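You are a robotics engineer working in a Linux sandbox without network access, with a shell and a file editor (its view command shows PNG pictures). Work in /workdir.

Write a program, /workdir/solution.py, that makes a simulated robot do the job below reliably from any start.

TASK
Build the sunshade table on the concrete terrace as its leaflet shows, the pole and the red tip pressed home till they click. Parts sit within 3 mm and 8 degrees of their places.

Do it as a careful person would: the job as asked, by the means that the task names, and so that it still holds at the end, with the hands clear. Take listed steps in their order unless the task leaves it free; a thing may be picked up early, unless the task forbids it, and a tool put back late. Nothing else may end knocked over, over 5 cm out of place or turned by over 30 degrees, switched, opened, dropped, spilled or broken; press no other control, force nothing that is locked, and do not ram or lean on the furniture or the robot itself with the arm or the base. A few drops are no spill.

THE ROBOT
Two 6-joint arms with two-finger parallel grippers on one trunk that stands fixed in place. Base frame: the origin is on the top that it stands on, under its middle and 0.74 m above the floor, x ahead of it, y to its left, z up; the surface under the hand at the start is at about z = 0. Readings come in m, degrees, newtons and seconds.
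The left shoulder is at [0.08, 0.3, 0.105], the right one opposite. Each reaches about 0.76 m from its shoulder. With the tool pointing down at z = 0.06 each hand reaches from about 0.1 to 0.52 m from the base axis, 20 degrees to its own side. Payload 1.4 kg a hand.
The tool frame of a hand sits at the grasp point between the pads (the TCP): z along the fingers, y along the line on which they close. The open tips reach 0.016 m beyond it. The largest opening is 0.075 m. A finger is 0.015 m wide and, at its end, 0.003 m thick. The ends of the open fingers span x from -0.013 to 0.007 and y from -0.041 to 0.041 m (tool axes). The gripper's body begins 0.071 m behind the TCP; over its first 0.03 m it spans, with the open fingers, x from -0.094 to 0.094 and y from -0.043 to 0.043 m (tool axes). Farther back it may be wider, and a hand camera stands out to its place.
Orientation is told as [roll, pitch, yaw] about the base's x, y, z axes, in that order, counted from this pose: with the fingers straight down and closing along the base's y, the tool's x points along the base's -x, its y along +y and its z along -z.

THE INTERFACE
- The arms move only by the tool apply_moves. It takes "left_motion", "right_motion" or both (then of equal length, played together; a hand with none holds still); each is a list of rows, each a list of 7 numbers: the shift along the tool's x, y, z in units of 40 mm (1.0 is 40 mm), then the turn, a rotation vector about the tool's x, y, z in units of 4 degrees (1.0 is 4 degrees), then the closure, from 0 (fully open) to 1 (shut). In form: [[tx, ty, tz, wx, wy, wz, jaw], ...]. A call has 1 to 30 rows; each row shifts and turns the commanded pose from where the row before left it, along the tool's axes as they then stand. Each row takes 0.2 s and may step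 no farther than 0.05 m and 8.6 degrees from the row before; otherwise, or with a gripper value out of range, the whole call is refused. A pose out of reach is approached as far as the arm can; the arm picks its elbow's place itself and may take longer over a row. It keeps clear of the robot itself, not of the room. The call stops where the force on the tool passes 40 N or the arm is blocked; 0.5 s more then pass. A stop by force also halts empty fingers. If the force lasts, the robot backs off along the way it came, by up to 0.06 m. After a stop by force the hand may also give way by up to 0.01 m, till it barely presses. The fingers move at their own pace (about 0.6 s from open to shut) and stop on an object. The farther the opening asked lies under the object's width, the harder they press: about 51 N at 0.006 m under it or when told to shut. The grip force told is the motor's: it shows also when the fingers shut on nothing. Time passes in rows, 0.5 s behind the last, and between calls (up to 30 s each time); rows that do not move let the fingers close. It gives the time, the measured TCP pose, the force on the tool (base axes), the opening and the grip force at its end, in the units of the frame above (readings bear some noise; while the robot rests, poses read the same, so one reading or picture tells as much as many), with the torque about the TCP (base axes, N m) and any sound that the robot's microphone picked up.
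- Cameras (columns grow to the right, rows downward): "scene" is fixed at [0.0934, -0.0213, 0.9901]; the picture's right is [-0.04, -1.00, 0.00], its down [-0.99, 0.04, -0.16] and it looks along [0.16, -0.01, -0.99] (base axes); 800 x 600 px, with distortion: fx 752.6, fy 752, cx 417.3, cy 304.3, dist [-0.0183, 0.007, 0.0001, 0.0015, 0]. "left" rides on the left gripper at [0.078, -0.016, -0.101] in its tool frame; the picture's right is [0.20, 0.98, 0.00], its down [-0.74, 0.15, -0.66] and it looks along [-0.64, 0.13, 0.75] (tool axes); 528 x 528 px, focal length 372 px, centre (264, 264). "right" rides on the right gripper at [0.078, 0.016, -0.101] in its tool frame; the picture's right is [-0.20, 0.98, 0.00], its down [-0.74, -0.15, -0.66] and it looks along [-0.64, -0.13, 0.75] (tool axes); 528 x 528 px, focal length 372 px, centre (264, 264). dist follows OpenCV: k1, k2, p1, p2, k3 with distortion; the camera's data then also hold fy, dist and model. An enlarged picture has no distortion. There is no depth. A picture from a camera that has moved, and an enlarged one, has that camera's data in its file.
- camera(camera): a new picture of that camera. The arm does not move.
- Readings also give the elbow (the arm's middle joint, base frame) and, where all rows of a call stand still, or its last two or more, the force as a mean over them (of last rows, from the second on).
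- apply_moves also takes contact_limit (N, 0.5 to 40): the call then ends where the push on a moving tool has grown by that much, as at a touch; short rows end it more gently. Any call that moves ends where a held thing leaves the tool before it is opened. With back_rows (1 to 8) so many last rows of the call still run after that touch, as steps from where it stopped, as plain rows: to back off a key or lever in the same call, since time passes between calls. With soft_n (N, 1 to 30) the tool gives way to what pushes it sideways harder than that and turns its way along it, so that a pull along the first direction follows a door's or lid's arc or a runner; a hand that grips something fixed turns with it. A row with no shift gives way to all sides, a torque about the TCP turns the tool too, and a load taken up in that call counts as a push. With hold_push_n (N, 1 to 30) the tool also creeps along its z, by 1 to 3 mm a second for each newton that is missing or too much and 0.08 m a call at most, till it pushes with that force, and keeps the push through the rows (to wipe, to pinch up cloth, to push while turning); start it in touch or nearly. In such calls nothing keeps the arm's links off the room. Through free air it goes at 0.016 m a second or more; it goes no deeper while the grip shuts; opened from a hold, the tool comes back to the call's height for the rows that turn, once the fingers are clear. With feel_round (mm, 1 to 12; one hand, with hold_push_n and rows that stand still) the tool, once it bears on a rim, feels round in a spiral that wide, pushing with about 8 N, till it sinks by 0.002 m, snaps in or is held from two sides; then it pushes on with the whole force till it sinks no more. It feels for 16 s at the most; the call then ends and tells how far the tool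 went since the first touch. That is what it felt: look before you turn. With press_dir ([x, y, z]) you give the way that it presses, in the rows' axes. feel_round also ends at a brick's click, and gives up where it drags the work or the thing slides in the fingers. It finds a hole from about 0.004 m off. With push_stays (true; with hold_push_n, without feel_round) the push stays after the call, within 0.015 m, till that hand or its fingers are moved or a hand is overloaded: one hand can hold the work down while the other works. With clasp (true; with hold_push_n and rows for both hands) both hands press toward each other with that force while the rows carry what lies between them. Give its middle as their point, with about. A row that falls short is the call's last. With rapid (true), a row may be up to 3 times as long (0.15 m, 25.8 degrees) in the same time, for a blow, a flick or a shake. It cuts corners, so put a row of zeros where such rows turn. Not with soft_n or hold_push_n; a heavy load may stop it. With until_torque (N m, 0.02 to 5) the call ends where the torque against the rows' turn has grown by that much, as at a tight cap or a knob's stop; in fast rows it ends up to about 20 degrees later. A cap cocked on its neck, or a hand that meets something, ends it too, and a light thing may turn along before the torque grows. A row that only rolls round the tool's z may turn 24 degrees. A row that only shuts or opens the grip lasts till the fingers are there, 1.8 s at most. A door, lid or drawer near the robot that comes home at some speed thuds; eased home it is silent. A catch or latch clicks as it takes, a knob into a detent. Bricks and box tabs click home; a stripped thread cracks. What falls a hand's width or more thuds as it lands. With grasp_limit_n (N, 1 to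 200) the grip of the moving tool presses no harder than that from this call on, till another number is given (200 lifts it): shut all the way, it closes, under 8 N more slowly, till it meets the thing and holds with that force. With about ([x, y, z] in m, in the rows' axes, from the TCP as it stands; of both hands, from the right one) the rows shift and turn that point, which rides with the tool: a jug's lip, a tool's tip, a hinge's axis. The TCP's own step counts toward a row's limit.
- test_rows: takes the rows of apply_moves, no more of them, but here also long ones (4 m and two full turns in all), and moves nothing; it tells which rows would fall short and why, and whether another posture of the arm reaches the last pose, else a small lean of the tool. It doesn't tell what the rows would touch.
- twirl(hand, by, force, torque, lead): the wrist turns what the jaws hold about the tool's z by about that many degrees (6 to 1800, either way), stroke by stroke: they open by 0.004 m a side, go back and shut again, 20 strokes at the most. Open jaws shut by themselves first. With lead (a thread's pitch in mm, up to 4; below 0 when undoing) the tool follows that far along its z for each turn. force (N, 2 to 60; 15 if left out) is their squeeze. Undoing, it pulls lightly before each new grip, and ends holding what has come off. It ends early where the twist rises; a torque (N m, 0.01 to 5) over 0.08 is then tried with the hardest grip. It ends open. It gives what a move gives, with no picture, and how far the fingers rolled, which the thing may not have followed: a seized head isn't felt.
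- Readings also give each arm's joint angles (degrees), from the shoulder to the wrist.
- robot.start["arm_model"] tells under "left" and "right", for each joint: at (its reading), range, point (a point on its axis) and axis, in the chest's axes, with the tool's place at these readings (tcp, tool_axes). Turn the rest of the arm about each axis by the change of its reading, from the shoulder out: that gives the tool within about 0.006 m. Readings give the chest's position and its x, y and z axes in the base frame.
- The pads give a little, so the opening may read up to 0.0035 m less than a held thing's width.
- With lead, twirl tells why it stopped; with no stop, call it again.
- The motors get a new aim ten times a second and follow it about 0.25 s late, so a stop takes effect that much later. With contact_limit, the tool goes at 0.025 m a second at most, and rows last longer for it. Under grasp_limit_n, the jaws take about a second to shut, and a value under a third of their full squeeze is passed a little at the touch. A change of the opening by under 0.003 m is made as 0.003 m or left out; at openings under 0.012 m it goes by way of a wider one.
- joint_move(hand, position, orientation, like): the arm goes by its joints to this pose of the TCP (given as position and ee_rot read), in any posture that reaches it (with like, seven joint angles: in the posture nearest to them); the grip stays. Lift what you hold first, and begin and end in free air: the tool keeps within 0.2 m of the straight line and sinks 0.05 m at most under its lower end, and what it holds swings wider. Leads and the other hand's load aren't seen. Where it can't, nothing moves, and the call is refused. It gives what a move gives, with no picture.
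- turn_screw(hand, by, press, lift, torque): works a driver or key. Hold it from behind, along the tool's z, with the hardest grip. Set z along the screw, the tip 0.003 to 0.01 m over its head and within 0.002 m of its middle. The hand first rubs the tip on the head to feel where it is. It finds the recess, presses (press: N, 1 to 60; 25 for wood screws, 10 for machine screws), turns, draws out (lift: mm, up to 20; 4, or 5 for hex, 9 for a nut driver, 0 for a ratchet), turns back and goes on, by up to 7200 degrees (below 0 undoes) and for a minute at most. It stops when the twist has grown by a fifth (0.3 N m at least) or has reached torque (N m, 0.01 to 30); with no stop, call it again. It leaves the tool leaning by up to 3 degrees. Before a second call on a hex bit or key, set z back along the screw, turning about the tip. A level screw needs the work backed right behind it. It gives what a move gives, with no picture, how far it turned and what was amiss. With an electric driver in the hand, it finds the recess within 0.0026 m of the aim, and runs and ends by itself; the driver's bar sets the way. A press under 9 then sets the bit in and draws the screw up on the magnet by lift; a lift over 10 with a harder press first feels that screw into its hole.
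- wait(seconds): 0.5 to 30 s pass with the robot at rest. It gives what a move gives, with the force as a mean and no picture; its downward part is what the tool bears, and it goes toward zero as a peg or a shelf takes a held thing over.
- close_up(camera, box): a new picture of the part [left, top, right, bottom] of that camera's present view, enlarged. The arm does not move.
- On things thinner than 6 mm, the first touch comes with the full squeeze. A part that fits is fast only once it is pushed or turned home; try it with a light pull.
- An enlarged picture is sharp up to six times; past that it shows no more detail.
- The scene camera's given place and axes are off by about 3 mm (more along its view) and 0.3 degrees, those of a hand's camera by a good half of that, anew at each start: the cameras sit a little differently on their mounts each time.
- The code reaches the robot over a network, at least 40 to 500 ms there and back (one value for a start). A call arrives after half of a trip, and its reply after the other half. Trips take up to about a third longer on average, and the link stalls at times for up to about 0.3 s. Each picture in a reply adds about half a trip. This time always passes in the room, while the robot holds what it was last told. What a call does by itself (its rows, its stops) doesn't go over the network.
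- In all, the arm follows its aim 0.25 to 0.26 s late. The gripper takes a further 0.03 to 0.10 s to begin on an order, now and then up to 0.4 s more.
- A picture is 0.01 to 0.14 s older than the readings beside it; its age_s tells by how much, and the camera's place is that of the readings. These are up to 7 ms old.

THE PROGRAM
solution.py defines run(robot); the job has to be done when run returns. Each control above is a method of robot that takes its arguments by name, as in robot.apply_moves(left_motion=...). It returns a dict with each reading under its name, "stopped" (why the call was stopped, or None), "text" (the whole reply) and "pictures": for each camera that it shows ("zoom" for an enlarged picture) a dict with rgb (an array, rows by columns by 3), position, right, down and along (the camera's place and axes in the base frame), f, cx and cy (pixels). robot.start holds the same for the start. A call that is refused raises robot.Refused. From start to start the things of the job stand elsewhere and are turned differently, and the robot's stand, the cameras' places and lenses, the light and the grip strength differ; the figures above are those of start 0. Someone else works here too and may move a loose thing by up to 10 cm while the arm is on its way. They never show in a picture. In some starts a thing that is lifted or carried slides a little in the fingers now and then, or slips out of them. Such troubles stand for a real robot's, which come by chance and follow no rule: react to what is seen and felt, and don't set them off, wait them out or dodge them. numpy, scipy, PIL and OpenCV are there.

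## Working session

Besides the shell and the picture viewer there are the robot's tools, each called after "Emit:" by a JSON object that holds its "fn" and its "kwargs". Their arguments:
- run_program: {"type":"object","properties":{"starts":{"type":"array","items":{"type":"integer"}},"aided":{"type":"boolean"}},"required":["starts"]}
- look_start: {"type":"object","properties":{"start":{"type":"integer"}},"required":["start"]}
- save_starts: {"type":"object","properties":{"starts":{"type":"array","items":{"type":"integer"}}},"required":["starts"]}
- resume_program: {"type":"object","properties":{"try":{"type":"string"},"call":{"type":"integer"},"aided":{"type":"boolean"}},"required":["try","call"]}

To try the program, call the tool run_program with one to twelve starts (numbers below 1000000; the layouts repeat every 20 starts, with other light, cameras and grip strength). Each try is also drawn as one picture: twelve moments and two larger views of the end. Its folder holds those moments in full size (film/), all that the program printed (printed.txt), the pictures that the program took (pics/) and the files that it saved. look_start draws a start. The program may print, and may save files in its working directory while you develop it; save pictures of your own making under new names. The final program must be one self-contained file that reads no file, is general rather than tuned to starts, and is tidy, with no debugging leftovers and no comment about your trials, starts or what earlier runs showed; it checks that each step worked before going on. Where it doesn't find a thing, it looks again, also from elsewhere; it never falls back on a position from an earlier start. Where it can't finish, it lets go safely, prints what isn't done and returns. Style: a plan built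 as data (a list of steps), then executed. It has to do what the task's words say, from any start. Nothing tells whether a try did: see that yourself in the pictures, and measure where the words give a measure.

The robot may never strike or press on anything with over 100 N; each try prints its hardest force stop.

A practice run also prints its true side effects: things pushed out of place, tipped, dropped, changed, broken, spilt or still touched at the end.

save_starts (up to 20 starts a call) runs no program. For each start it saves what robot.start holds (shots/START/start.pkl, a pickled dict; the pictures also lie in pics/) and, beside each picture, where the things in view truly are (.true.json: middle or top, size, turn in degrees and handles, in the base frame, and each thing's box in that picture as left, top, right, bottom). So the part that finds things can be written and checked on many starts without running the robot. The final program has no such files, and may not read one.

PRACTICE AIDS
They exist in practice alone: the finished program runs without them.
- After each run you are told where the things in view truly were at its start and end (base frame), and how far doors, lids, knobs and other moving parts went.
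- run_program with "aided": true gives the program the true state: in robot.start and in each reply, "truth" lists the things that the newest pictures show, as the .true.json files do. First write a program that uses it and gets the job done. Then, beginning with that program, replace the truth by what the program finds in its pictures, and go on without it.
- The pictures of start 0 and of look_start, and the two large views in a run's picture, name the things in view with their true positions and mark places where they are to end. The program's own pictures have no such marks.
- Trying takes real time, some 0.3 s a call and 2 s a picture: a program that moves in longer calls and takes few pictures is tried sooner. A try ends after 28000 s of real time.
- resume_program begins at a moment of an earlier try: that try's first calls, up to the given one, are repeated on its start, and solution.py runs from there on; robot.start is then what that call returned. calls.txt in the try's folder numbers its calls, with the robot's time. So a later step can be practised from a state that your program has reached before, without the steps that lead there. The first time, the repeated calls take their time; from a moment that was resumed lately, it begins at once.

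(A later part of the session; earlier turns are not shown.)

```bash
cd /workdir && cat src/60_setup* src/65_find*
```

```text
# ---------------------------------------------------------------- getting ready

class Bench:
    """The robot at its work place: finds the site, and calibrates cameras and arms on the terrace."""

    def __init__(self, robot):
        self.robot = robot
        self.arms = [Arm(robot, hand) for hand in HANDS]
        self.room = Room(self.arms)
        self.terrace, self.board = Thing('terrace', TERRACE), Thing('board', BOARD)
        self.leaflet = Thing('leaflet', LEAFLET_ROOM)
        picture = robot.start['pictures']['scene']
        self.scene = View(picture, camera_reading(picture))
        self.rests = {}
        self.room.parts = [Part(step.kind) for step in PLAN]

    def look(self, point=None, span=None):
        """A picture from the scene camera, enlarged round a point if one is given."""
        view = View(photograph(self.robot, 'scene', self.scene, point, span), self.scene.pose, self.scene.white)
        if point is None:
            self.scene = view
        return view

    def find_site(self):
        """Finds board, terrace and leaflet in the last scene picture; tells whether it shows them."""
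        view, pair = self.scene, [self.terrace, self.board]
        bodies = [arm.body() for arm in self.arms]
        rough = search([view], pair, shift(0.3) @ spin(np.arange(-75, 76, 3) * DEG),
                       lattice(6 * MM, (0.18, 0.24, 0)), [])[0][1]
        self.terrace.pose = self.board.pose = search([view], pair, rough @ spin(np.arange(-2, 3) * DEG),
                                                     lattice(1.5 * MM, (8 * MM, 8 * MM, 0)), bodies)[0][1]
        fit([view], pair, [play(pair, self.board.pose, (10, 10, 0), (0, 0, 3)), play([view], view.pose, 4, 0.3)],
            pair + bodies)
        site = self.board.pose
        leaning = site @ shift(0.175) @ spin(np.arange(-8, 9) * DEG) @ pose(about(1, -LEAFLET_SLOPE))
        self.leaflet.pose = search([view], [Thing('leaflet', LEAFLET)], leaning,
                                   lattice(3 * MM, (0.04, 0.16, 0), site[:3, :3]), bodies)[0][1]
        self.room.fixed = [self.terrace, self.board, self.leaflet, Thing('table', TABLE, np.eye(4)),
                           Thing('stand', STAND, site), Thing('poolside', POOLSIDE, site),
                           Thing('other leaflet', OTHER_LEAFLET, site)]
        self.room.fixed += [Thing('peg', PEG, site @ shift(*np.array(at) * MM)) for at in PEGS]
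        self.room.bounds = [Thing('boom', BOOM, np.eye(4)), Thing('wall', WALL, site)]
        self.room.bounds += [Thing('foot', ARM_FOOT, pose(place=arm.chain.foot * [1, 0.9, 0])) for arm in self.arms]
        return support([view], self.board, pair + bodies)[0] > 0.5

    def choose_rests(self):
        """Three postures for each arm: each hides little of the table, least of all what those before hide."""
        spots = np.transpose(combine(np.arange(0.12, 0.6, 0.03), np.arange(-0.42, 0.43, 0.03), 0.02))
        spots = np.vstack([spots, *(carry(self.held_by_board(k), k.shape.skin[::25]) for k in (POLE, TABLE_TOP))])
        spots = spots[self.scene.shows(spots, [])]
        for arm in self.arms:
            side = np.sign(arm.chain.foot[1])
            q = np.transpose(combine(side * np.arange(0, 141, 10), (-42, -20, 5, 30), (55, 80, 105, 125), (30, 80), 0, 0)) * DEG
            q = q[arm.chain.usable(q) & (self.room.gap(arm, q, partner=[]) > 35 * MM)]
            wrists = arm.frames(q)[3][:, :3, 3]
            bother = 1.5 * abs(side * q[:, 0] - 40 * DEG) + 4 * norm(wrists - arm.chain.foot - 0.2 * EZ)
            hidden = np.array([arm.body(angles).hides(self.scene.eye, spots) for angles in q])
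            weight, self.rests[arm] = np.exp(-norm(spots - self.terrace.middle) / 0.3), []
            for _ in range(3):
                best = np.argmin(hidden @ weight + bother)
                self.rests[arm].append(q[best])
                weight = weight * np.where(hidden[best], 8, 0.8)

    def rest(self, *arms, choice=0, margin=18 * MM):
        for arm in arms or self.arms:
            self.room.travel(arm, self.rests[arm][choice], margin)

    def whiten(self, view):
        """The colour cast of a view's camera, from the board."""
        spots = np.transpose(combine(np.arange(-100, 121, 20) * MM, np.arange(-290, 291, 20) * MM, 6 * MM))
        spots = carry(self.board.pose, spots)
        x, y = view.pixels(spots[view.shows(spots, self.room.blockers())]).astype(int).T
        return view.rgb[y, x] / BOARD_COLOUR

    def calibrate(self, arm):
        """Looks at the terrace from many sides and fits the arm's errors to what it sees; tells whether it could."""
        pair, tried, casts = [self.terrace, self.board], [], []
        before, arm.sightings = self.terrace.pose, []
        for count in range(16):
            known = len(arm.sightings)
            margin = (22 if known > 1 else 45) * MM
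            q, cameras = self.room.outlooks(arm, self.terrace.middle, (0.2, 0.4) if known > 1 else (0.27, 0.33), margin)
            steep = unit(cameras[:, :3, 3] - self.terrace.middle)[:, 2]
            q, steep = q[steep > 0.5], steep[steep > 0.5]
            if not len(q):
                continue
            if known:
                merit = norm((q[:, None] - np.array(tried)) * [1.5, 1, 1, 1, 1, 0.7]).min(1)
            else:
                merit = steep - norm(q[:, 4:]) + self.room.random.normal(0, 0.1 * count, len(q))
            tried.append(q[merit.argmax()])
            self.room.travel(arm, tried[-1], margin)
            view, blockers = arm.look(), self.room.blockers()
            span = (40, 20, 15)[known] * MM if known < 3 else 10 * MM
            swings = self.terrace.pose @ spin(np.arange(-6, 7, 2) * DEG * (1 if known < 2 else 0.3))
            found = search([view], pair, swings, lattice(span / 14, (span, span, span / 5), view.pose[:3, :3]), blockers)
            view.pose = self.terrace.pose @ inverse(found[0][1]) @ view.pose
            fit([view], [self.terrace], [play([view], self.terrace.pose, 10, 3)], blockers, (6, 4, 3))
            covariance = fit([view], pair, [play([view], self.terrace.pose, 10, 3)], blockers, (5, 3, 2, 2))
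            edges, _, seen = support([view], self.terrace, blockers)
            off = inverse(self.terrace.pose) @ arm.tool @ arm.mount @ inverse(view.pose) @ self.terrace.pose  #D
            log('cal', arm.hand, arm.q / DEG, 'edges %.2f %d' % (edges, seen), 'pred', off[:3, 3] / MM, turn_of(off[:3, :3]) / DEG)  #D
            if edges > 0.65 and seen > 150:
                arm.calibrate(view.pose, self.terrace.pose, covariance)
                casts.append(self.whiten(view))
            else:  #D
                snap('cal', [view], pair, blockers)  #D
            if len(arm.sightings) == 9:
                break
        self.rest(arm)
        self.follow_terrace()
        if len(arm.sightings) < 5 or norm((self.terrace.pose - before)[:2, 3]) > 2 * MM:
            return False
        arm.white = np.median(np.vstack(casts), 0)
        log('errors', arm.errors[:3] / MM, arm.errors[3:12] / DEG, arm.errors[12:15] / MM, arm.errors[15:18] / DEG, arm.errors[18], arm.white)  #D
        return True

    def prepare(self):
        for arm in self.arms:
            arm.send(arm.straight(shift(z=65 * MM) @ arm.aim @ pose(about(1, -15 * DEG))))
        for _ in range(2):
            self.look()
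            if self.find_site():
                break
        unknown = [Thing('clutter', CLUTTER, np.eye(4)), Thing('pole', POLE.shape, self.held_by_board(POLE))]
        self.room.bounds += unknown
        self.choose_rests()
        self.rest(margin=40 * MM)
        self.look()
        if not self.find_site():
            raise Trouble('the terrace is not to be seen')
        self.scene.white = np.median(self.whiten(self.scene), 0)
        snap('site', [self.scene], [self.terrace, self.board, Thing('l', LEAFLET, self.leaflet.pose)], self.room.blockers())  #D
        unknown[1].pose = self.held_by_board(POLE)
        self.room.bounds += unknown
        for choice in range(3):
            self.rest(choice=choice, margin=40 * MM)
            if self.follow_terrace():
                break
        self.board.pose = self.terrace.pose
        self.rest(margin=40 * MM)
        for arm in self.arms:
            if not any(self.calibrate(arm) for _ in range(3)):
                raise Trouble('the %s camera does not make out the terrace' % arm.hand)
        del self.room.bounds[-2:]

    def held_by_board(self, kind):
        return self.board.pose @ shift(*np.array(kind.holder) * MM)

    def built(self):
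        return [part for part in self.room.parts if part.seat is not None]

    def ground(self, point):
        """The height of the surface under a point."""
        for slab in self.terrace, self.board:
            x, y, _ = carry(inverse(slab.pose), point[None])[0]
            if slab.shape.low[0] < x < slab.shape.high[0] and slab.shape.low[1] < y < slab.shape.high[1]:
                return slab.shape.high[2]
        return 0.0

    def follow_terrace(self):
        """Finds the terrace anew, with all that is built on it: where it was, or round there in the whole picture."""
        terrace, before = self.terrace, self.terrace.pose
        blockers = [b for b in self.room.blockers() if b is not terrace]
        if self.scene.shows(carry(before, terrace.shape.fixed_edges[:, :3]), blockers).mean() < 0.3:
            return False
        for wide in False, True:
            if wide:
                terrace.pose = search([self.look()], [terrace], before @ spin(np.arange(-40, 41, 2) * DEG),
                                      lattice(3 * MM, (0.12, 0.12, 0)), blockers)[0][1]
            view = self.look(terrace.middle, 0.19)
            terrace.pose = search([view], [terrace], terrace.pose @ spin(np.arange(-3, 4) * DEG),
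                                  lattice(1 * MM, (8 * MM, 8 * MM, 0)), blockers)[0][1]
            fit([view], [terrace], [play([terrace], terrace.pose, (3, 3, 0), (0, 0, 2))], blockers)
            edges, _, seen = support([view], terrace, blockers)
            log('terrace', (inverse(before) @ terrace.pose)[:3, 3] / MM, '%.1f deg %.2f %d' % (heading((inverse(before) @ terrace.pose)[:, 0]) / DEG, edges, seen))  #D
            if edges > 0.5 and seen > 60:
                for part in self.built():
                    part.pose = terrace.pose @ part.seat
                return True
            snap('terrace', [view], [terrace], blockers)  #D
        terrace.pose = before
        return False


# ---------------------------------------------------------------- finding the parts

class Finder:
    """Keeps the parts' poses up to date."""

    def __init__(self, bench):
        self.bench, self.room, self.ransacked = bench, bench.room, False

    def others(self, part):
        return [thing for thing in self.room.blockers() if thing is not part]

    def loose(self):
        """The parts that lie about, the largest first."""
        parts = [part for part in self.room.parts if part.seat is None and all(a.held is not part for a in self.room.arms)]
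        return sorted(parts, key=lambda part: -part.shape.radius)

    def borne_out(self, views, part, least, colour=0.25):
        """The share of a part's edges that show; 0 if it is too small, or if little more and little colour show."""
        edges, colours, seen = support(views, part, self.room.blockers())
        log('  support', part.name, '%.2f %.2f %d' % (edges, colours, seen))  #D
        return edges * (seen > 15 and edges > least and edges + colours > least + colour)

    def blots(self, view, part):
        """The pixels round which a view has most of a part's colour, leaving out what is known."""
        likeness = view.likeness(part.shape.colours[-1][0]).copy()
        for other in self.room.parts:
            if other is not part and other.pose is not None:
                corners = view.pixels(carry(other.pose, other.shape.skin)).clip(-9999, 9999).astype('i4')
                cv2.fillConvexPoly(likeness, cv2.convexHull(corners), 0)
        blockers = [b for b in self.room.blockers() if b not in self.room.parts and b is not self.bench.terrace]
        ray = view.eye - view.on_level(view.centre, 0)
        size = part.shape.radius * view.focal / norm(ray) * np.sqrt(unit(ray)[2])
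        heat, blots = cv2.GaussianBlur(likeness, (0, 0), 0.6 * size), []
        for _ in range(40):
            _, peak, _, pixel = cv2.minMaxLoc(heat)
            if peak < 0.15 or len(blots) == 4:
                break
            cv2.circle(heat, pixel, int(2 * size), 0, -1)
            point = view.on_level(np.array(pixel), 15 * MM)[None]
            if CLUTTER.distance(point)[0] < 0.15 and view.shows(point, blockers)[0]:
                blots.append(np.array(pixel))
        return blots

    def poses_at(self, view, part, pixel):
        """A part's poses at rest that have the middle of its colour at a pixel."""
        found = []
        for frame in part.resting():
            centre = carry(frame, part.shape.colours[-1][1]).mean(0)
            levels = [self.bench.ground(view.on_level(pixel, centre[2] + z)) for z in (0, BOARD.high[2], DECK)]
            found += [pose(place=view.on_level(pixel, centre[2] + z) - centre) @ frame for z in {*levels[:2], max(levels)}]
        return found

    def guesses(self, view, part):
        """The likeliest poses of a part that lies about in a whole view."""
        blockers, found = self.others(part), []
        if part.kind.holder:
            for tile in shift(*combine((0.17, 0.33, 0.49), np.arange(-0.4, 0.41, 0.16), BOARD.high[2])):
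                found += search([view], [part], tile @ part.resting(), lattice(3 * MM, (0.082, 0.082, 0)), [])[:1]
        else:
            reach = 6 * MM + 0.3 * part.shape.radius
            for pixel in self.blots(view, part):
                near = lattice(reach / 6, (reach, reach, 0))
                found += search([view], [part], self.poses_at(view, part, pixel), near, blockers)[:1]
        return [frame for _, frame in sorted(found, key=lambda entry: -entry[0])[:4]]

    def sunk(self, part, frame):
        """How deep a part at a pose would reach into the board or the terrace."""
        skin = carry(frame[None], part.shape.skin)
        return max(0, *(-slab.gap(skin, 0)[0] - 1 * MM for slab in (self.bench.board, self.bench.terrace)))

    def likeliest(self, view, part, frames, step, reach):
        """Of some poses with level shifts, the one that best matches a view and is neither sunk nor aloft."""
        def likelihood(entry):
            score, frame = entry
            middle = carry(frame, part.shape.height / 2 * EZ[None])[0]
            aloft = max(0, part.lowest(frame) - self.bench.ground(middle))
            return score - (self.sunk(part, frame) + 0.1 * aloft + 0.02 * middle[2]) / (12 * MM)

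        return max(search([view], [part], frames, lattice(step, (reach, reach, 0)), self.others(part)), key=likelihood)[1]

    def refine(self, view, part, frames, reach):
        """Fits a part that lies about to a close view, starting from the best of some poses."""
        blockers = self.others(part)
        part.pose = self.likeliest(view, part, frames, 1 * MM, reach)
        if part.kind.period > 10:
            part.pose = search([view], [part], part.rockings(part.pose[:3, 3], (3.5, 7)), lattice(0.6 * MM, (3 * MM,) * 3), blockers)[0][1]
        fit([view], [part], part.leeway((3, 3, 1), 2), self.room.blockers())

    def prop_up(self, view, part):
        """Tilts a part that doesn't look as if it lay flat, keeping its lowest point's level, if that fits better."""
        def merit():
            return support([view], part, self.room.blockers())[0] - self.sunk(part, part.pose) / (8 * MM)

        flat, flat_merit, level = part.pose, merit(), part.lowest()
        if flat_merit > 0.75:
            return
        for tilts, step in ((8, 16, 24, 32), 1.5 * MM), ((4, 8), 1 * MM), ((2, 4), 0.6 * MM), ((1, 2), 0.6 * MM):
            frames, ray = part.rockings(part.middle, tilts), view.eye - part.middle
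            frames = pose(place=np.outer(level - part.lowest(frames), ray / ray[2])) @ frames
            part.pose = self.likeliest(view, part, frames, step, 5 * step)
        fit([view], [part], part.leeway((2, 2, 0.5), 1), self.room.blockers())
        log('  propped %.2f for %.2f' % (merit(), flat_merit), 'tilt %.1f' % (np.arccos(np.clip(part.pose[2, 2], -1, 1)) / DEG))  #D
        if merit() < max(flat_merit + 0.08, 0.65):
            part.pose = flat

    def examine(self, camera, part, guess, on_holder=False):
        """Takes an enlarged picture round a guess and fits the part to it; gives the fit's merit, 0 if it is not there."""
        part.pose = guess
        view = camera.look(part.middle, part.size + 40 * MM)
        if on_holder:
            self.refine(view, part, [guess], 2 * MM)
        else:
            pixel = view.pixels(carry(guess, part.shape.colours[-1][1]).mean(0))
            self.refine(view, part, self.poses_at(view, part, pixel), 10 * MM)
            self.prop_up(view, part)
        snap('find ' + part.name, [view], [part], self.room.blockers(), (part.middle, 0.5 * part.size + 0.015))  #D
        in_sight = view.shows(carry(part.pose, part.shape.skin), self.others(part)).mean()
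        return self.borne_out([view], part, 0.7 if part.kind.holder else 0.55, 0.5) * in_sight * (in_sight > 0.4)

    def seek(self, camera, view, part):
        """Looks for a part on its holder, if it has one, and then all over a whole view."""
        if part.kind.holder:
            home = self.bench.held_by_board(part.kind)
            if view.shows(carry(home, part.shape.skin), self.others(part)).mean() < 0.4:
                return
            if self.examine(camera, part, home, on_holder=True):
                return
        part.pose, found = None, [(0, None)]
        for guess in self.guesses(view, part):
            found.append((self.examine(camera, part, guess), part.pose))
            if found[-1][0] > 0.68:
                break
        part.pose = max(found, key=lambda entry: entry[0])[1]
        if part.kind is POLE and part.pose is not None:  # its ends look alike, but it topples away from its foot
            part.pose = min(part.ends(part.pose), key=lambda end: norm(end[:3, 3] - part.last_foot))

    def sweep(self, camera):
        """Looks with one camera for the parts that are missing, and drops those that have gone."""
        view = camera.look()
        if camera is self.bench:
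            self.bench.follow_terrace()
            for part in self.loose():
                if part.pose is not None:
                    edges, colours, seen = support([view], part, self.room.blockers())
                    if seen > 30 and (colours < 0.3 or edges + colours < 0.8):
                        log('gone', part.name, '%.2f %.2f %d' % (edges, colours, seen))  #D
                        part.lose()
        for part in self.loose():
            if part.pose is None:
                self.seek(camera, view, part)
                compare(self.bench, part)  #D

    def survey(self, kind):
        """Brings all poses up to date, looking again from elsewhere for what is missing; gives the parts of a kind."""
        bench = self.bench

        def found():
            return [part for part in self.loose() if part.kind is kind and part.pose is not None]

        def content():
            return all(part.pose is not None for part in self.loose()) or self.ransacked and found()

        for choice in range(3):
            bench.rest(choice=choice)
            self.sweep(bench)
            if content():
                return found()
        for y, x in zip(*combine((0.3, -0.3, 0.1, -0.1, 0.48, -0.48), (0.22, 0.45))):
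            arm, spot = bench.arms[int(y < 0)], np.array([x, y, 0])
            bench.rest(self.room.other(arm))
            q, cameras = self.room.outlooks(arm, spot, (0.28, 0.4), 30 * MM)
            if len(q):
                self.room.travel(arm, q[unit(cameras[:, :3, 3] - spot)[:, 2].argmax()])
                self.sweep(arm)
            if content():
                break
        self.ransacked = True
        bench.rest()
        if not found():
            raise Trouble('the %s is nowhere to be seen' % kind.name)
        return found()
```

```bash
cd /workdir && cat src/70_grasp*
```

```text
# ---------------------------------------------------------------- choosing grasps
# A grasp is the tool's pose in the part's frame.  A round part looks the same after a turn about its axis,
# so a grasp stands for all its turns, and the turn is chosen anew for picking up and for putting down.

TILTS = np.arange(-180, 180, 7.5) * DEG
DROPS = np.array([60, 45, 32, 22, 14, 7, 0]) * MM
HOVER = 12 * MM
PRESS_LEVER = 140 * MM
SPREADS = np.array([20, 11, 6]) * MM
CARES = 1, 0.5, 0.15
Grasps = namedtuple('Grasps', 'poses cost')
Pick = namedtuple('Pick', 'cost part arm part_pose tool spread stop', defaults=(None,) * 6)


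def grasps_of(kind):
    """All grasps at which only the pads meet the part."""
    hold, tilt, turns = combine(range(len(kind.holds)), TILTS, np.arange(0, kind.period, 10) * DEG)
    height, depth = np.array(kind.holds)[hold].T * MM
    poses = shift(z=height) @ spin(turns) @ pose(about(1, np.pi - tilt)) @ shift(z=-depth)
    body, gaps = Thing('part', kind.shape, np.eye(4)), []
    for grasp in poses:
        finger = FINGER + [0, grip_width(kind.shape, grasp) / 2 + 2.5 * MM, 0, 0]
        balls = np.vstack([PALM, finger, finger * [1, -1, 1, 1]])
        gaps.append(body.gap(carry(grasp, balls[:, :3])[None], balls[:, 3], NIMBLE[-len(balls):])[0])
    keep = np.array(gaps) > 5 * MM
    return Grasps(poses[keep], 0.8 * hold[keep] + (8 * MM / np.array(gaps)[keep]) ** 2)


def grip_width(shape, grasp):
    """A shape's width where the fingers meet it."""
    return shape.width((grasp @ PADS)[..., 2, 3].clip(2 * MM, shape.height - 2 * MM))


def leverage(arm, q):
    """The lever on the soft wrist joints of a push straight down."""
    frames = arm.frames(q)
    return norm(frames[-1][..., :2, 3] - frames[2][..., :2, 3])


class Planner:
    """Finds the hand and the grasp that bring a part from where it is to where it should be.

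    whim is how much chance has a say, so that another attempt goes another way.
    care is the share of the usual margins that is kept; it is less where nothing else will do.
    """

    def __init__(self, bench):
        self.bench, self.room, self.whim, self.care = bench, bench.room, 0, 1
        self.grasps = {part: grasps_of(part.kind) for part in self.room.parts}

    def headroom(self, part, frame, tool):
        """How far a tool has to rise to have its fingers clear of a part at a pose, and the part off the pole."""
        rise = np.maximum(carry(frame, part.shape.skin)[:, 2].max() - tool[..., 2, 3] + 28 * MM, 30 * MM)
        threaded = part.kind is not POLE and norm((frame - self.bench.terrace.pose)[:2, 3]) < 6 * MM
        return np.maximum(rise, POLE_TOP + HOVER - frame[2, 3]) if threaded else rise

    def turned(self, part, frame, grasps):
        return frame @ spin(np.arange(0, 360, part.kind.period) * DEG) @ grasps[:, None]

    def strain(self, arm, part, frame, tools, rises, spread):
        """The cost of each tool pose at each rise over a part at a pose; infinite from where it can't be reached.

        spread is how much wider than the part the fingers have to open.
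        """
        cost = np.full((len(rises), *tools.shape[:2]), np.inf)
        care = self.care
        live = (care * abs(tools[..., 2, 1]) < 0.2) & (tools[..., 2, 2] < 0.35)
        widths = np.round(grip_width(part.shape, inverse(frame) @ tools), 3)
        close = [thing for thing in self.room.things() if thing.name in SURFACES or thing in self.bench.built()]
        for level, rise in enumerate(rises):
            q = arm.solve(shift(z=rise) @ tools)
            live &= arm.chain.usable(q, care) & (q[..., 2] > (12 + 20 * care) * DEG)
            for width in np.unique(widths[live]):
                these = live & (widths == width)
                gap = self.room.gap(arm, q[these], min(width + spread, JAW), np.zeros((0, 3)), [part], close)
                live[these] = gap > care * 5 * MM
                cost[level][these] = (10 * MM / gap.clip(1 * MM)) ** 2
            awkward = (q[..., 4] / (45 * DEG)) ** 2 + (8 * DEG / arm.chain.slack(q).clip(DEG)) ** 2
            awkward += sum(20 * np.exp(-(norm((q - stop) * LEVER) / 0.07) ** 2) for stop in arm.stops)
            cost[level] = np.where(live, cost[level] + awkward, np.inf)
        return np.maximum.accumulate(cost)

    def on_table(self, arm, part, frame, grasps, spread=SPREADS[0], press=False):
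        """For each grasp: the cost and the tool's pose at its best turn, with the part at rest at a pose."""
        tools = self.turned(part, frame, grasps)
        rise = self.headroom(part, frame, tools)
        cost = self.strain(arm, part, frame, tools, [rise, rise / 2, 0], spread)[-1]
        if press:
            cost += (leverage(arm, arm.solve(tools)) / (20 * MM)) ** 2
        else:
            cost += (np.arccos(np.clip(-tools[..., 2, 2], -1, 1)) / (40 * DEG)) ** 2
        return cost.min(1), tools[range(len(tools)), cost.argmin(1)]

    def on_seat(self, arm, part, step, grasps):
        """For each grasp: the cost, and the tool's pose where it lets the part go at or over its seat."""
        seat = self.bench.terrace.pose @ seat_of(step)
        tools = self.turned(part, seat, grasps)
        travel = (step.mouth - step.seat[1]) * MM
        drops = DROPS[DROPS < travel - 10 * MM] if step.on_pole and not step.press else np.zeros(1)
        rises = [self.headroom(part, seat, tools), *np.arange(travel, drops[0], -25 * MM), *drops]
        cost = self.strain(arm, part, seat, tools, rises, 12 * MM)[-len(drops):] + drops[:, None, None] / (12 * MM)
        if step.press:
            cost += (leverage(arm, arm.solve(tools)) / (30 * MM)) ** 2
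        if step.on_pole and part.shape.radius < 10 * MM:  # the hand's camera should see the pole beside the part
            cost += 4 * (unit(carry(grasps, arm.mount[None, :3, 3]))[..., 2] > 0.85)
        cost = cost.swapaxes(0, 1).reshape(len(grasps), -1)
        drop, turns = np.unravel_index(cost.argmin(1), (len(drops), tools.shape[1]))
        return cost.min(1), shift(z=drops[drop]) @ tools[range(len(tools)), turns]

    def pick(self, part, frame, afterwards, spreads=SPREADS, press=False):
        """The best way to pick a part up at a pose, given each arm's cost of what follows with each grasp."""
        grasps, best = self.grasps[part], Pick(np.inf)
        ends = part.ends(frame) if part.kind.two_way else [frame]
        for narrow, spread in enumerate(spreads):
            for end in ends if best.cost > 4 * narrow + 2 else ():
                for arm, later in afterwards.items():
                    keep = np.isfinite(later)
                    if keep.any():
                        cost, tools = self.on_table(arm, part, end, grasps.poses[keep], spread, press)
                        cost += later[keep] + grasps.cost[keep] + 4 * narrow
                        cost += self.whim * (self.room.random.random(len(cost)) + self.room.random.random())
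                        if cost.min() < best.cost:
                            best = Pick(cost.min(), part, arm, end, tools[cost.argmin()], spread)
        return best

    def free_places(self, part, near):
        """Poses on the table or the board at which the part may be left, nearest to a point first."""
        spots = np.transpose(combine(np.arange(0.2, 0.5, 0.02), np.arange(-0.36, 0.37, 0.02), 0.0))
        room = 0.5 * part.size + 8 * MM
        rim = room * about(2, np.arange(8) * np.pi / 4)[:, :, 0]
        levels = np.array([[self.bench.ground(spot + to) for to in rim] for spot in spots])
        spots[:, 2] = levels[:, 0]
        gaps = np.min([thing.gap(spots[:, None] + 5 * MM * EZ, room) for thing in self.room.things()
                       if thing is not part and thing.name not in ('table', 'board')], 0)
        order = np.argsort(norm(spots - near) - 3 * gaps.clip(0, 40 * MM))
        chosen = []
        for i in order[((np.ptp(levels, axis=1) == 0) & (gaps > 10 * MM))[order]]:
            if all(norm(spots[i] - spot) > 0.09 for spot in chosen):
                chosen.append(spots[i])
        return pose(place=np.array(chosen).reshape(-1, 3))

    def stopovers(self, part):
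        """Poses at which a part may be laid down for a while."""
        frames = part.resting()
        frames = frames[frames[:, 2, 2] < 0.5 if part.kind is POLE else frames[:, 2, 2] > -0.5][::1 + len(frames) // 14]
        frames = [frame for place in self.free_places(part, part.middle)[:4] for frame in place @ frames]
        return frames + [self.bench.held_by_board(POLE)] * (part.kind is POLE)

    def drop_off(self, arm, wanted):
        """A pose for the held part at rest, the one wanted if possible, and the lift over it at which to let go."""
        part, grasp = arm.held, inverse(arm.in_hand)[None]
        for frames in [] if wanted is None else [wanted], self.stopovers(part):
            for lift, self.care in zip(shift(z=np.array([0, 2, 5, 12, 30]) * MM), (0.4, 0.3, 0.2, 0.1, 0.1)):
                options = [self.on_table(arm, part, lift @ frame, grasp, SPREADS[1]) for frame in frames]
                cost, tools = min(options, key=lambda option: option[0][0], default=([np.inf], None))
                if np.isfinite(cost[0]):
                    return inverse(lift) @ tools[0] @ arm.in_hand, lift
        raise Trouble('there is no room to put the %s down' % part.name)

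    def release(self, arm, step):
        """The pose at or over its seat at which the held part is to be let go."""
        for self.care in 0.4, 0.05:
            cost, tools = self.on_seat(arm, arm.held, step, inverse(arm.in_hand)[None])
            if np.isfinite(cost[0]):
                return tools[0] @ arm.in_hand
        raise Trouble('the %s sits badly in the fingers' % arm.held.name)

    def plan_press(self, part):
        """The pick of a part in its seat from which a hand can push best."""
        anyhow = {arm: np.zeros(len(self.grasps[part].poses)) for arm in self.room.arms}
        for self.care in CARES:
            best = self.pick(part, part.pose, anyhow, press=True)
            if best.arm:
                return best
        raise Trouble('no hand reaches the %s from above' % part.name)

    def plan(self, parts, step):
        """The best pick of one of some parts for a step."""
        for self.care in CARES:
            best = min((self.way_for(part, step) for part in parts), key=lambda pick: pick.cost)
            if best.arm:
                return best
        for part in parts:
            part.lose()
        raise Trouble('no grasp reaches the %s' % step.kind.name)

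    def way_for(self, part, step):
        """The best pick of a part; its stop, if it has one, is a pose to lay the part down at on the way."""
        grasps = self.grasps[part].poses
        seated = {arm: self.on_seat(arm, part, step, grasps)[0] for arm in self.room.arms}
        best = self.pick(part, part.pose, seated)
        log('plan', part.name, best.arm and best.arm.hand, '%.1f' % best.cost)  #D
        for frame in self.stopovers(part) if best.cost > 12 else ():
            onward = 4 + self.pick(part, frame, seated, SPREADS[:1]).cost
            if onward < best.cost - 1:
                first = self.pick(part, part.pose, {arm: onward + self.on_table(arm, part, frame, grasps)[0]
                                                    for arm in self.room.arms})
                if first.cost < best.cost:
                    best = first._replace(stop=frame)
                    log('  via', frame[:3, 3] / MM, frame[:3, 2], first.arm.hand, '%.1f, onward %.1f' % (first.cost, onward))  #D
            if best.cost < 12:
                break
        return best


def seat_of(step):
    return shift(0, *np.array(step.seat) * MM) @ spin(-90 * DEG)
```

```bash
cd /workdir && cat src/75_sight*
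```

```text
# ---------------------------------------------------------------- looking closely

# Ever larger slips in the fingers: step of the swing in degrees, spans of the slide in mm, and how unlikely it is.
SLIPS = (0, (4, 1, 0), 0), (1.5, (6, 1, 0), 0.1), (4, (12, 1, 9), 0.13), (9, (18, 1, 18), 0.16)


def plane_lattice(view, step, reach):
    return lattice(step, (reach, reach, 0), view.pose[:3, :3])


def swung(frame, pads, step):
    """A held part's pose, swung between the pads by up to eight steps either way."""
    return pads @ pose(about(1, np.unique(np.arange(-8, 9) * step))) @ inverse(pads) @ frame


def upright(off):
    """Whether a pose in a seat's frame stands on the seat's axis."""
    return norm(off[:2, 3]) < 2.5 * MM and norm(off[:2, 2]) < 6 * DEG


def misturn(off, kind):
    return abs(wrap(heading(off[:, 0]), kind.period * DEG)) if kind.period > 10 else 0.0


def seated(off, kind):
    return upright(off) and abs(off[2, 3]) < 2.5 * MM and misturn(off, kind) < 5.5 * DEG


class Gauge:
    """Measures parts with the hands' cameras: in the fingers, and against their seats."""

    def __init__(self, bench, finder):
        self.bench, self.room, self.finder = bench, bench.room, finder

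    def before_grip(self, arm, part):
        """Fits a part that lies under the open hand; tells whether it is still about where it was."""
        view = arm.look(part.middle, part.size + 45 * MM)
        centre = pose(place=part.middle)
        swings = np.arange(-12, 13, 3) * DEG if part.pose[2, 2] < 0.7 or part.kind.period > 10 else np.zeros(1)
        self.finder.refine(view, part, centre @ spin(swings) @ inverse(centre) @ part.pose, 10 * MM)
        if abs(part.lowest() - self.bench.ground(part.middle)) < 2.5 * MM:
            self.finder.prop_up(view, part)
        snap('before ' + part.name, [view], [part], self.room.blockers(), (part.middle, 0.5 * part.size + 0.015))  #D
        log('  relook', (part.middle - centre[:3, 3]) / MM)  #D
        return self.finder.borne_out([view], part, 0.45)

    def in_fingers(self, arm):
        """Fits the held part in its hand's picture with the least slip that explains it, and gives that view."""
        part, fits = arm.held, []
        view, blockers = arm.look(part.middle, part.size + 50 * MM), self.finder.others(part)
        pads, expected = arm.tool @ PADS, part.pose
        before = arm.in_hand  #D
        aside = unit(np.cross(pads[:3, 1], pads[:3, 3] - view.eye))
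        axes = np.c_[aside, pads[:3, 1], np.cross(aside, pads[:3, 1])]
        for swing, spans, handicap in SLIPS:
            shifts = lattice(1 * MM, np.array(spans) * MM, axes)
            part.pose = search([view], [part], swung(expected, pads, swing * DEG), shifts, blockers)[0][1]
            plays = [play([part], pads, (2, 1, 2), (1, 0.4 + swing, 1)), *part.leeway(0, 0)]
            fit([view], [part], plays, self.room.blockers())
            fits.append((self.finder.borne_out([view], part, 0.45) - handicap, part.pose))
            if fits[-1][0] > 0.72:
                break
        merit, part.pose = max(fits, key=lambda entry: entry[0])
        snap('held ' + part.name, [view], [part], self.room.blockers(), (part.middle, 0.5 * part.size + 0.015))  #D
        if merit <= 0:
            part.pose = expected
            raise Trouble('the %s is not seen in the fingers' % part.name)
        arm.hold(part)
        d = inverse(PADS) @ arm.in_hand @ inverse(before) @ PADS  #D
        log('  in hand', d[:3, 3] / MM, turn_of(d[:3, :3]) / DEG, 'width %.1f' % (arm.width / MM))  #D
        return view

    def landmarks(self, step):
        """What a step's part is lined up with: the terrace and its stools, or the pole and what sits high on it."""
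        if not step.on_pole:
            return [self.bench.terrace, *self.bench.built()]
        return [part for part in self.bench.built() if part.seat[2, 3] + part.shape.height > POLE_TOP - 50 * MM]

    def register(self, view, marks, riders=(), reach=9 * MM):
        """Shifts a view, and things that ride with its camera, till it shows landmarks in their places."""
        blockers = [thing for thing in self.room.blockers() if thing not in marks]
        if sum(len(view.outline(mark, blockers + marks)[0]) for mark in marks) < 30:
            return False
        found = search([view], marks, [marks[0].pose], plane_lattice(view, 0.6 * MM, reach), blockers)[0][1]
        for item in view, *riders:
            item.pose = marks[0].pose @ inverse(found) @ item.pose
        return True

    def outlooks(self, arm, point, subjects, partner=None):
        """Postures in which the arm's camera sees things round a point from the side: angles, bearings, merits."""
        q, cameras = self.room.outlooks(arm, point, (0.18, 0.45), 20 * MM, partner)
        rays = cameras[:, :3, 3] - point
        rise = unit(rays)[:, 2]
        merit = np.clip(1.25 - 1.3 * abs(rise - (0.2 if point[2] > 0.1 else 0.45)), 0, 1) * (1.2 - norm(rays))
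        for thing in subjects:
            marks = carry(thing.pose, thing.shape.fixed_edges[:, :3] if thing.name in SURFACES else thing.shape.skin)
            marks = marks[np.argsort(norm(marks - point))[:max(100, len(marks) // 3)]]
            marks = marks[::1 + len(marks) // 25]
            blockers = [b for b in self.room.things() if b is not thing and b.gap(point[None, None], 0, limit=1) < 0.2]
            for i in np.flatnonzero(merit > 0.3):
                hidden = [b.hides(cameras[i, :3, 3], marks) for b in blockers + [self.room.other(arm).body()]]
                merit[i] *= np.sqrt(1 - np.any(hidden, 0).mean())
        return q, heading(rays), merit * (merit > 0.3)

    def line_up(self, arm, step, path):
        """Measures the held part against its seat from two sides; path is what the arm will pass through."""
        part, helper, marks = arm.held, self.room.other(arm), self.landmarks(step)
        landmark = marks[0]
        mouth = carry(self.bench.terrace.pose, np.array([[0, step.seat[0] * MM, POLE_TOP if step.on_pole else DECK]]))[0]
        centre, span = mouth + 15 * MM * EZ, max(2 * part.shape.radius + 40 * MM, 90 * MM if step.on_pole else 130 * MM)
        own = self.in_fingers(arm)
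        views, good = [own], []
        if self.register(own, marks, [part], 4.5 * MM):
            arm.trust(own)
        q, bearings, merit = self.outlooks(helper, mouth, [part, landmark], path)
        for count in range(4):
            taken = [heading(view.eye - mouth) for view in good or views[:self.shows(own, landmark)]]
            if not merit.any():
                break
            sides = abs(np.sin(bearings[:, None] - (np.array(taken) if taken else bearings))) * (1 if taken else merit)
            best = np.argmax(merit * (0.05 + np.minimum(sides.max(1), 0.9)))
            self.room.travel(helper, q[best])
            merit = merit * np.where(abs(wrap(bearings - bearings[best])) < 8 * DEG, 0.5, 1)
            view = helper.look(centre, span)
            self.register(view, marks)
            if self.reconcile(arm, [*views, view], marks, pose(place=mouth)):
                views.append(view)
                helper.trust(view)
            good = [view for view in views if self.shows(view, landmark) and self.shows(view, part)]
            ways = np.array([heading(view.eye - mouth) for view in good])
            snap('line ' + part.name, views, [part, *marks], self.room.blockers(), (centre, span / 2))  #D
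            log('  line up', (part.pose[:3, 3] - mouth) / MM, 'tilt', part.pose[:2, 2] / DEG, 'drift', (carry(arm.drift, mouth[None])[0] - mouth) / MM, 'ways', ways / DEG, [[round(100 * support([v], t, self.room.blockers())[0]) for t in (part, landmark)] for v in views])  #D
            if len(good) > 1 and abs(np.sin(ways[:, None] - ways)).max() > 0.62 - 0.08 * count:
                return
        raise Trouble('the %s and its seat are not seen from two sides' % part.name)

    def reconcile(self, arm, views, marks, pivot):
        """Fits hand and held part to their own view and the other hand's; tells whether the last shows the part."""
        part, own, items = arm.held, views[0], [arm.held, *views, *marks]

        def adopt(poses):
            for item, frame in zip(items, poses):
                item.pose = frame
            arm.trust(own)
            arm.hold(part)

        before = [item.pose for item in items]
        outcomes = [(0, before)]
        for frame in self.locate(arm, views[-1]):
            pads = arm.tool @ PADS
            adopt([frame, pose(place=(frame @ inverse(part.pose) @ pads - pads)[:3, 3]) @ own.pose])
            self.register(own, [part, *marks], reach=6 * MM)
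            plays = [play([part], arm.tool @ PADS, 1, 1.5), play([own, part], pivot, 3, 0.4)]
            plays += [play([view], pivot, 2, 0.3) for view in views[1:]]
            plays += [loose for mark in marks[1:] for loose in mark.leeway(0.3, 1)]
            fit(views, [part, *marks], plays, self.room.blockers())
            adopt([item.pose for item in items])
            shown = sum(self.shows(view, thing) for view in views for thing in (part, marks[0]))
            outcomes.append((shown * self.shows(views[-1], part), [item.pose for item in items]))
            adopt(before)
        log('  outcomes', [(merit, poses[0][:2, 2] / DEG) for merit, poses in outcomes[1:]])  #D
        shown, poses = max(outcomes, key=lambda outcome: outcome[0])
        adopt(poses)
        return shown > 0

    def locate(self, arm, view):
        """Where the other hand's view has the held part: swung between the pads if that fits better, and not swung."""
        part = arm.held
        step = 1.5 * MM / part.size
        found = search([view], [part], swung(part.pose, arm.tool @ PADS, step), plane_lattice(view, 0.6 * MM, 10 * MM),
                       self.finder.others(part))
        scores, frames = map(np.array, zip(*found))
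        steps = norm(frames[:, :3, 2] - part.pose[:3, 2]) / step
        return frames[list(dict.fromkeys([np.argmax(scores - 0.003 * steps), np.argmin(steps)]))]

    def shows(self, view, thing):
        edges, _, seen = support([view], thing, self.room.blockers())
        return bool(edges > 0.5 and edges * seen > 11)

    def measure(self, arm, part, step, rises):
        """Fits a part near its present pose in one picture; gives its pose in its seat's frame, or None."""
        low = carry(part.pose, np.array([[0, 0, min(part.shape.height / 2, 30 * MM)]]))[0]
        view = arm.look(low, max(2 * part.shape.radius + 40 * MM, 130 * MM))
        marks = [self.bench.terrace, *self.bench.built()]
        self.register(view, self.landmarks(step) if low[2] > 0.09 else marks)
        swings = np.arange(-20, 20, 2.5) * DEG if part.kind.period > 10 else np.zeros(1)
        aside = unit(np.cross(view.eye - low, EZ))
        shifts = lattice(0.6 * MM, (4 * MM, 0, rises), np.c_[aside, np.cross(EZ, aside), EZ])
        fits = []
        for tilts, handicap in ((), 0), ((4, 8, 12), 0.1):
            frames = part.rockings(part.pose[:3, 3], tilts) if tilts else part.pose @ spin(swings)
            part.pose = search([view], [part], frames, shifts, self.finder.others(part))[0][1]
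            plays = [*part.leeway((0.7, 0.7, 3), 1.5), play([view], pose(place=low), 1.5, 0.3)]
            fit([view], [part, *marks], plays, self.room.blockers())
            fits.append((self.finder.borne_out([view], part, 0.55) - handicap, part.pose))
            if fits[-1][0] > 0.7:
                break
        merit, part.pose = max(fits, key=lambda entry: entry[0])
        snap('measure ' + part.name, [view], [part, *marks], self.room.blockers(), (low, 0.065))  #D
        off = inverse(self.bench.terrace.pose @ seat_of(step)) @ part.pose
        log('  measured', off[:3, 3] / MM, 'tilt', off[:2, 2] / DEG, 'turn %.1f' % (wrap(heading(off[:, 0]), part.kind.period * DEG) / DEG))  #D
        return off if merit > 0 else None

    def check_entry(self, arm, step):
        """Makes sure that the held part has entered its seat: by the other hand's camera, or else by its own."""
        part = arm.held
        off = self.measure(self.room.other(arm), part, step, 10 * MM)
        part.pose = arm.tool @ arm.in_hand
        if off is None:
            self.in_fingers(arm)
            off = inverse(self.bench.terrace.pose @ seat_of(step)) @ part.pose
            log('  by own camera', off[:3, 3] / MM)  #D
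        if off[2, 3] > (step.mouth - step.seat[1] - 2) * MM or norm(off[:2, 3]) > 2.5 * MM:
            raise Trouble('the %s has not found its way in' % part.name)

    def turned_canopies(self):
        """The canopies on the pole that the scene camera shows turned out of their places, from below."""
        turned = []
        for step, part in zip(PLAN, self.bench.built()):
            if part.kind.period > 10:
                view, expected = self.bench.look(part.middle, part.size), part.pose
                self.finder.refine(view, part, expected @ spin(np.arange(-20, 20, 2) * DEG), 4 * MM)
                off = inverse(self.bench.terrace.pose @ seat_of(step)) @ part.pose
                snap('review ' + part.name, [view], [part], self.room.blockers())  #D
                log('  review', part.name, off[:3, 3] / MM, 'turn %.1f' % (misturn(off, part.kind) / DEG))  #D
                if self.finder.borne_out([view], part, 0.6) and misturn(off, part.kind) > 6.5 * DEG:
                    turned.append(part)
                else:
                    part.pose = expected
        return turned

    def inspect(self, part, step):
        """Looks at a part that was let go at its seat, from up to three sides; gives what measure gives."""
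        guess, point = part.pose, carry(part.pose, np.array([[0, 0, min(part.shape.height / 2, 30 * MM)]]))[0]
        sides = [(merit, arm, q, bearing) for arm in self.room.arms
                 for q, bearing, merit in zip(*self.outlooks(arm, point, [part]))]
        for _ in range(3):
            sides = [side for side in sides if side[0] and self.room.gap(side[1], side[2][None])[0] > 18 * MM]
            if sides:
                _, arm, q, bearing = max(sides, key=lambda side: side[0] - 0.3 * norm((side[2] - side[1].q) * LEVER))
                self.room.travel(arm, q)
                off = self.measure(arm, part, step, 15 * MM)
                if off is not None:
                    return off
                part.pose, sides = guess, [side for side in sides if abs(wrap(side[3] - bearing)) > 25 * DEG]
        return None
```

```bash
cd /workdir && cat dev/t29.py dev/ed.py dev/snapshot.py; ls runs | tail -30; ls runs/022_15/state | tail -40; df -h . | tail -1
```

```text
"""in_fingers on snapshots against the true tilt"""
import sys,glob,os;sys.path.insert(0,'dev')
import lib,snapshot
from lib import *
from replay import Replay,End
lib.log=lambda *a:None;DEV['out']='view'
if not os.environ.get('SNAP'): lib.snap=lambda *a:None
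only=os.environ.get('ONLY','red tip')
for run in sys.argv[1:]:
    rp=Replay(run)
    for f in sorted(glob.glob(run+'/state/*_in_fingers.pkl')):
        rp.i=i=int(os.path.basename(f)[:4]);DEV['calls'][:]=[(0,0,{})]*i
        b,(arm,)=snapshot.restore(lib,f,rp);p=arm.held
        if only!='all' and p.name not in only: continue
        before=arm.in_hand;t0=np.arccos(p.pose[2,2])/DEG
        try: v=b.gauge.in_fingers(arm)
        except Trouble as e: print(f,e);continue
        tr=[t for t in rp.calls[rp.i-1][2]['truth'] if t['name']==TRUE_NAMES.get(p.name,p.name)]
        tr=min(tr,key=lambda t:norm(t['centre']-p.middle)) if tr else {'tilt':np.nan}
        d=inverse(shift(z=9*MM))@arm.in_hand@inverse(before)@shift(z=9*MM)
        e=unit(carry(inverse(p.pose),v.eye[None])[0])
        print(run[-7:],i,p.name,'prior %.1f fit %.1f true %.1f'%(t0,np.arccos(p.pose[2,2])/DEG,tr['tilt']),'change',d[:3,3]/MM,turn_of(d[:3,:3])/DEG,'eye z %.2f'%e[2],'sup %.2f'%support([v],p,b.room.blockers())[0])
def sub(f,a,b):
    f='/workdir/src/'+f if '/' not in f else f
    s=open(f).read(); assert s.count(a)>=1,(f,a); open(f,'w').write(s.replace(a,b))
"""snapshot.py RUN...: replays a try with its own source and pickles the builder at chosen moments into RUN/state/"""
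import sys,os,pickle,importlib.util,io
sys.path.insert(0,'/workdir/dev')
from replay import *
def constants(m):
    c={}
    for k,v in vars(m).items():
        if k.isupper() and isinstance(v,(m.Box,m.Lathe,m.Kind)): c[k]=v
        if isinstance(v,m.Kind): c[k+'.shape']=v.shape
    for i,s in enumerate(m.PLAN): c['PLAN%d'%i]=s
    return c
def dump(m,obj,path):
    ids={id(v):k for k,v in constants(m).items()}
    class P(pickle.Pickler):
        def persistent_id(s,o):
            if isinstance(o,m.Recorder): return 'robot'
            if isinstance(o,type) and o.__module__==m.__name__: return 'class '+o.__name__
            if isinstance(o,m.View): o.maps={}
            return ids.get(id(o))
    with open(path,'wb') as f: P(f,2).dump(obj)
def restore(m,path,robot):
    c=constants(m)
    class U(pickle.Unpickler):
        def persistent_load(s,k): return robot if k=='robot' else getattr(m,k[6:]) if k.startswith('class ') else c[k]
    out=U(open(path,'rb')).load();b=out[0].bench
    for p in b.room.parts: p.last_foot=getattr(p,'last_foot',np.zeros(3))
    return out
if __name__=='__main__':
  for run in sys.argv[1:]:
    spec=importlib.util.spec_from_file_location('old',run+'/solution.py');m=importlib.util.module_from_spec(spec);sys.modules['old']=m;spec.loader.exec_module(m)
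    m.log=m.trace=m.snap=lambda *a:None;m.DEV['out']='/tmp';os.makedirs(run+'/state',exist_ok=True);B=[]
    def hook(cls,name):
        f=getattr(cls,name)
        def g(self,*a):
            if name=='attempt': B[:]=[self]
            scene=B[0].bench.scene;tone=scene.tone;rgb=scene.rgb;scene.tone=scene.rgb=None
            dump(m,(B[0],a),'%s/state/%04d_%s.pkl'%(run,len(m.DEV['calls']),name));scene.tone,scene.rgb=tone,rgb
            return f(self,*a)
        setattr(cls,name,g)
    hook(m.Builder,'attempt');hook(m.Builder,'insert');hook(m.Gauge,'in_fingers');hook(m.Gauge,'line_up');hook(m.Gauge,'measure');hook(m.Gauge,'before_grip')
    try: m.plain_run(m.Recorder(Replay(run)))
    except End as e: print(e)
    print(run,len(m.DEV['calls']),flush=True)
021_start0
021_start1
021_start12
021_start14
021_start15
021_start17
021_start18
021_start19
021_start2
021_start5
021_start6
021_start8
022_start0
022_start15
022_start17
022_start18
022_start3
022_start6
023_start20
023_start22
023_start23
023_start24
023_start26
023_start27
023_start28
023_start29
023_start30
023_start31
023_start32
023_start33
/dev/vda        252G   12G   70G  15% /ls: cannot access 'runs/022_15/state': No such file or directory
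```

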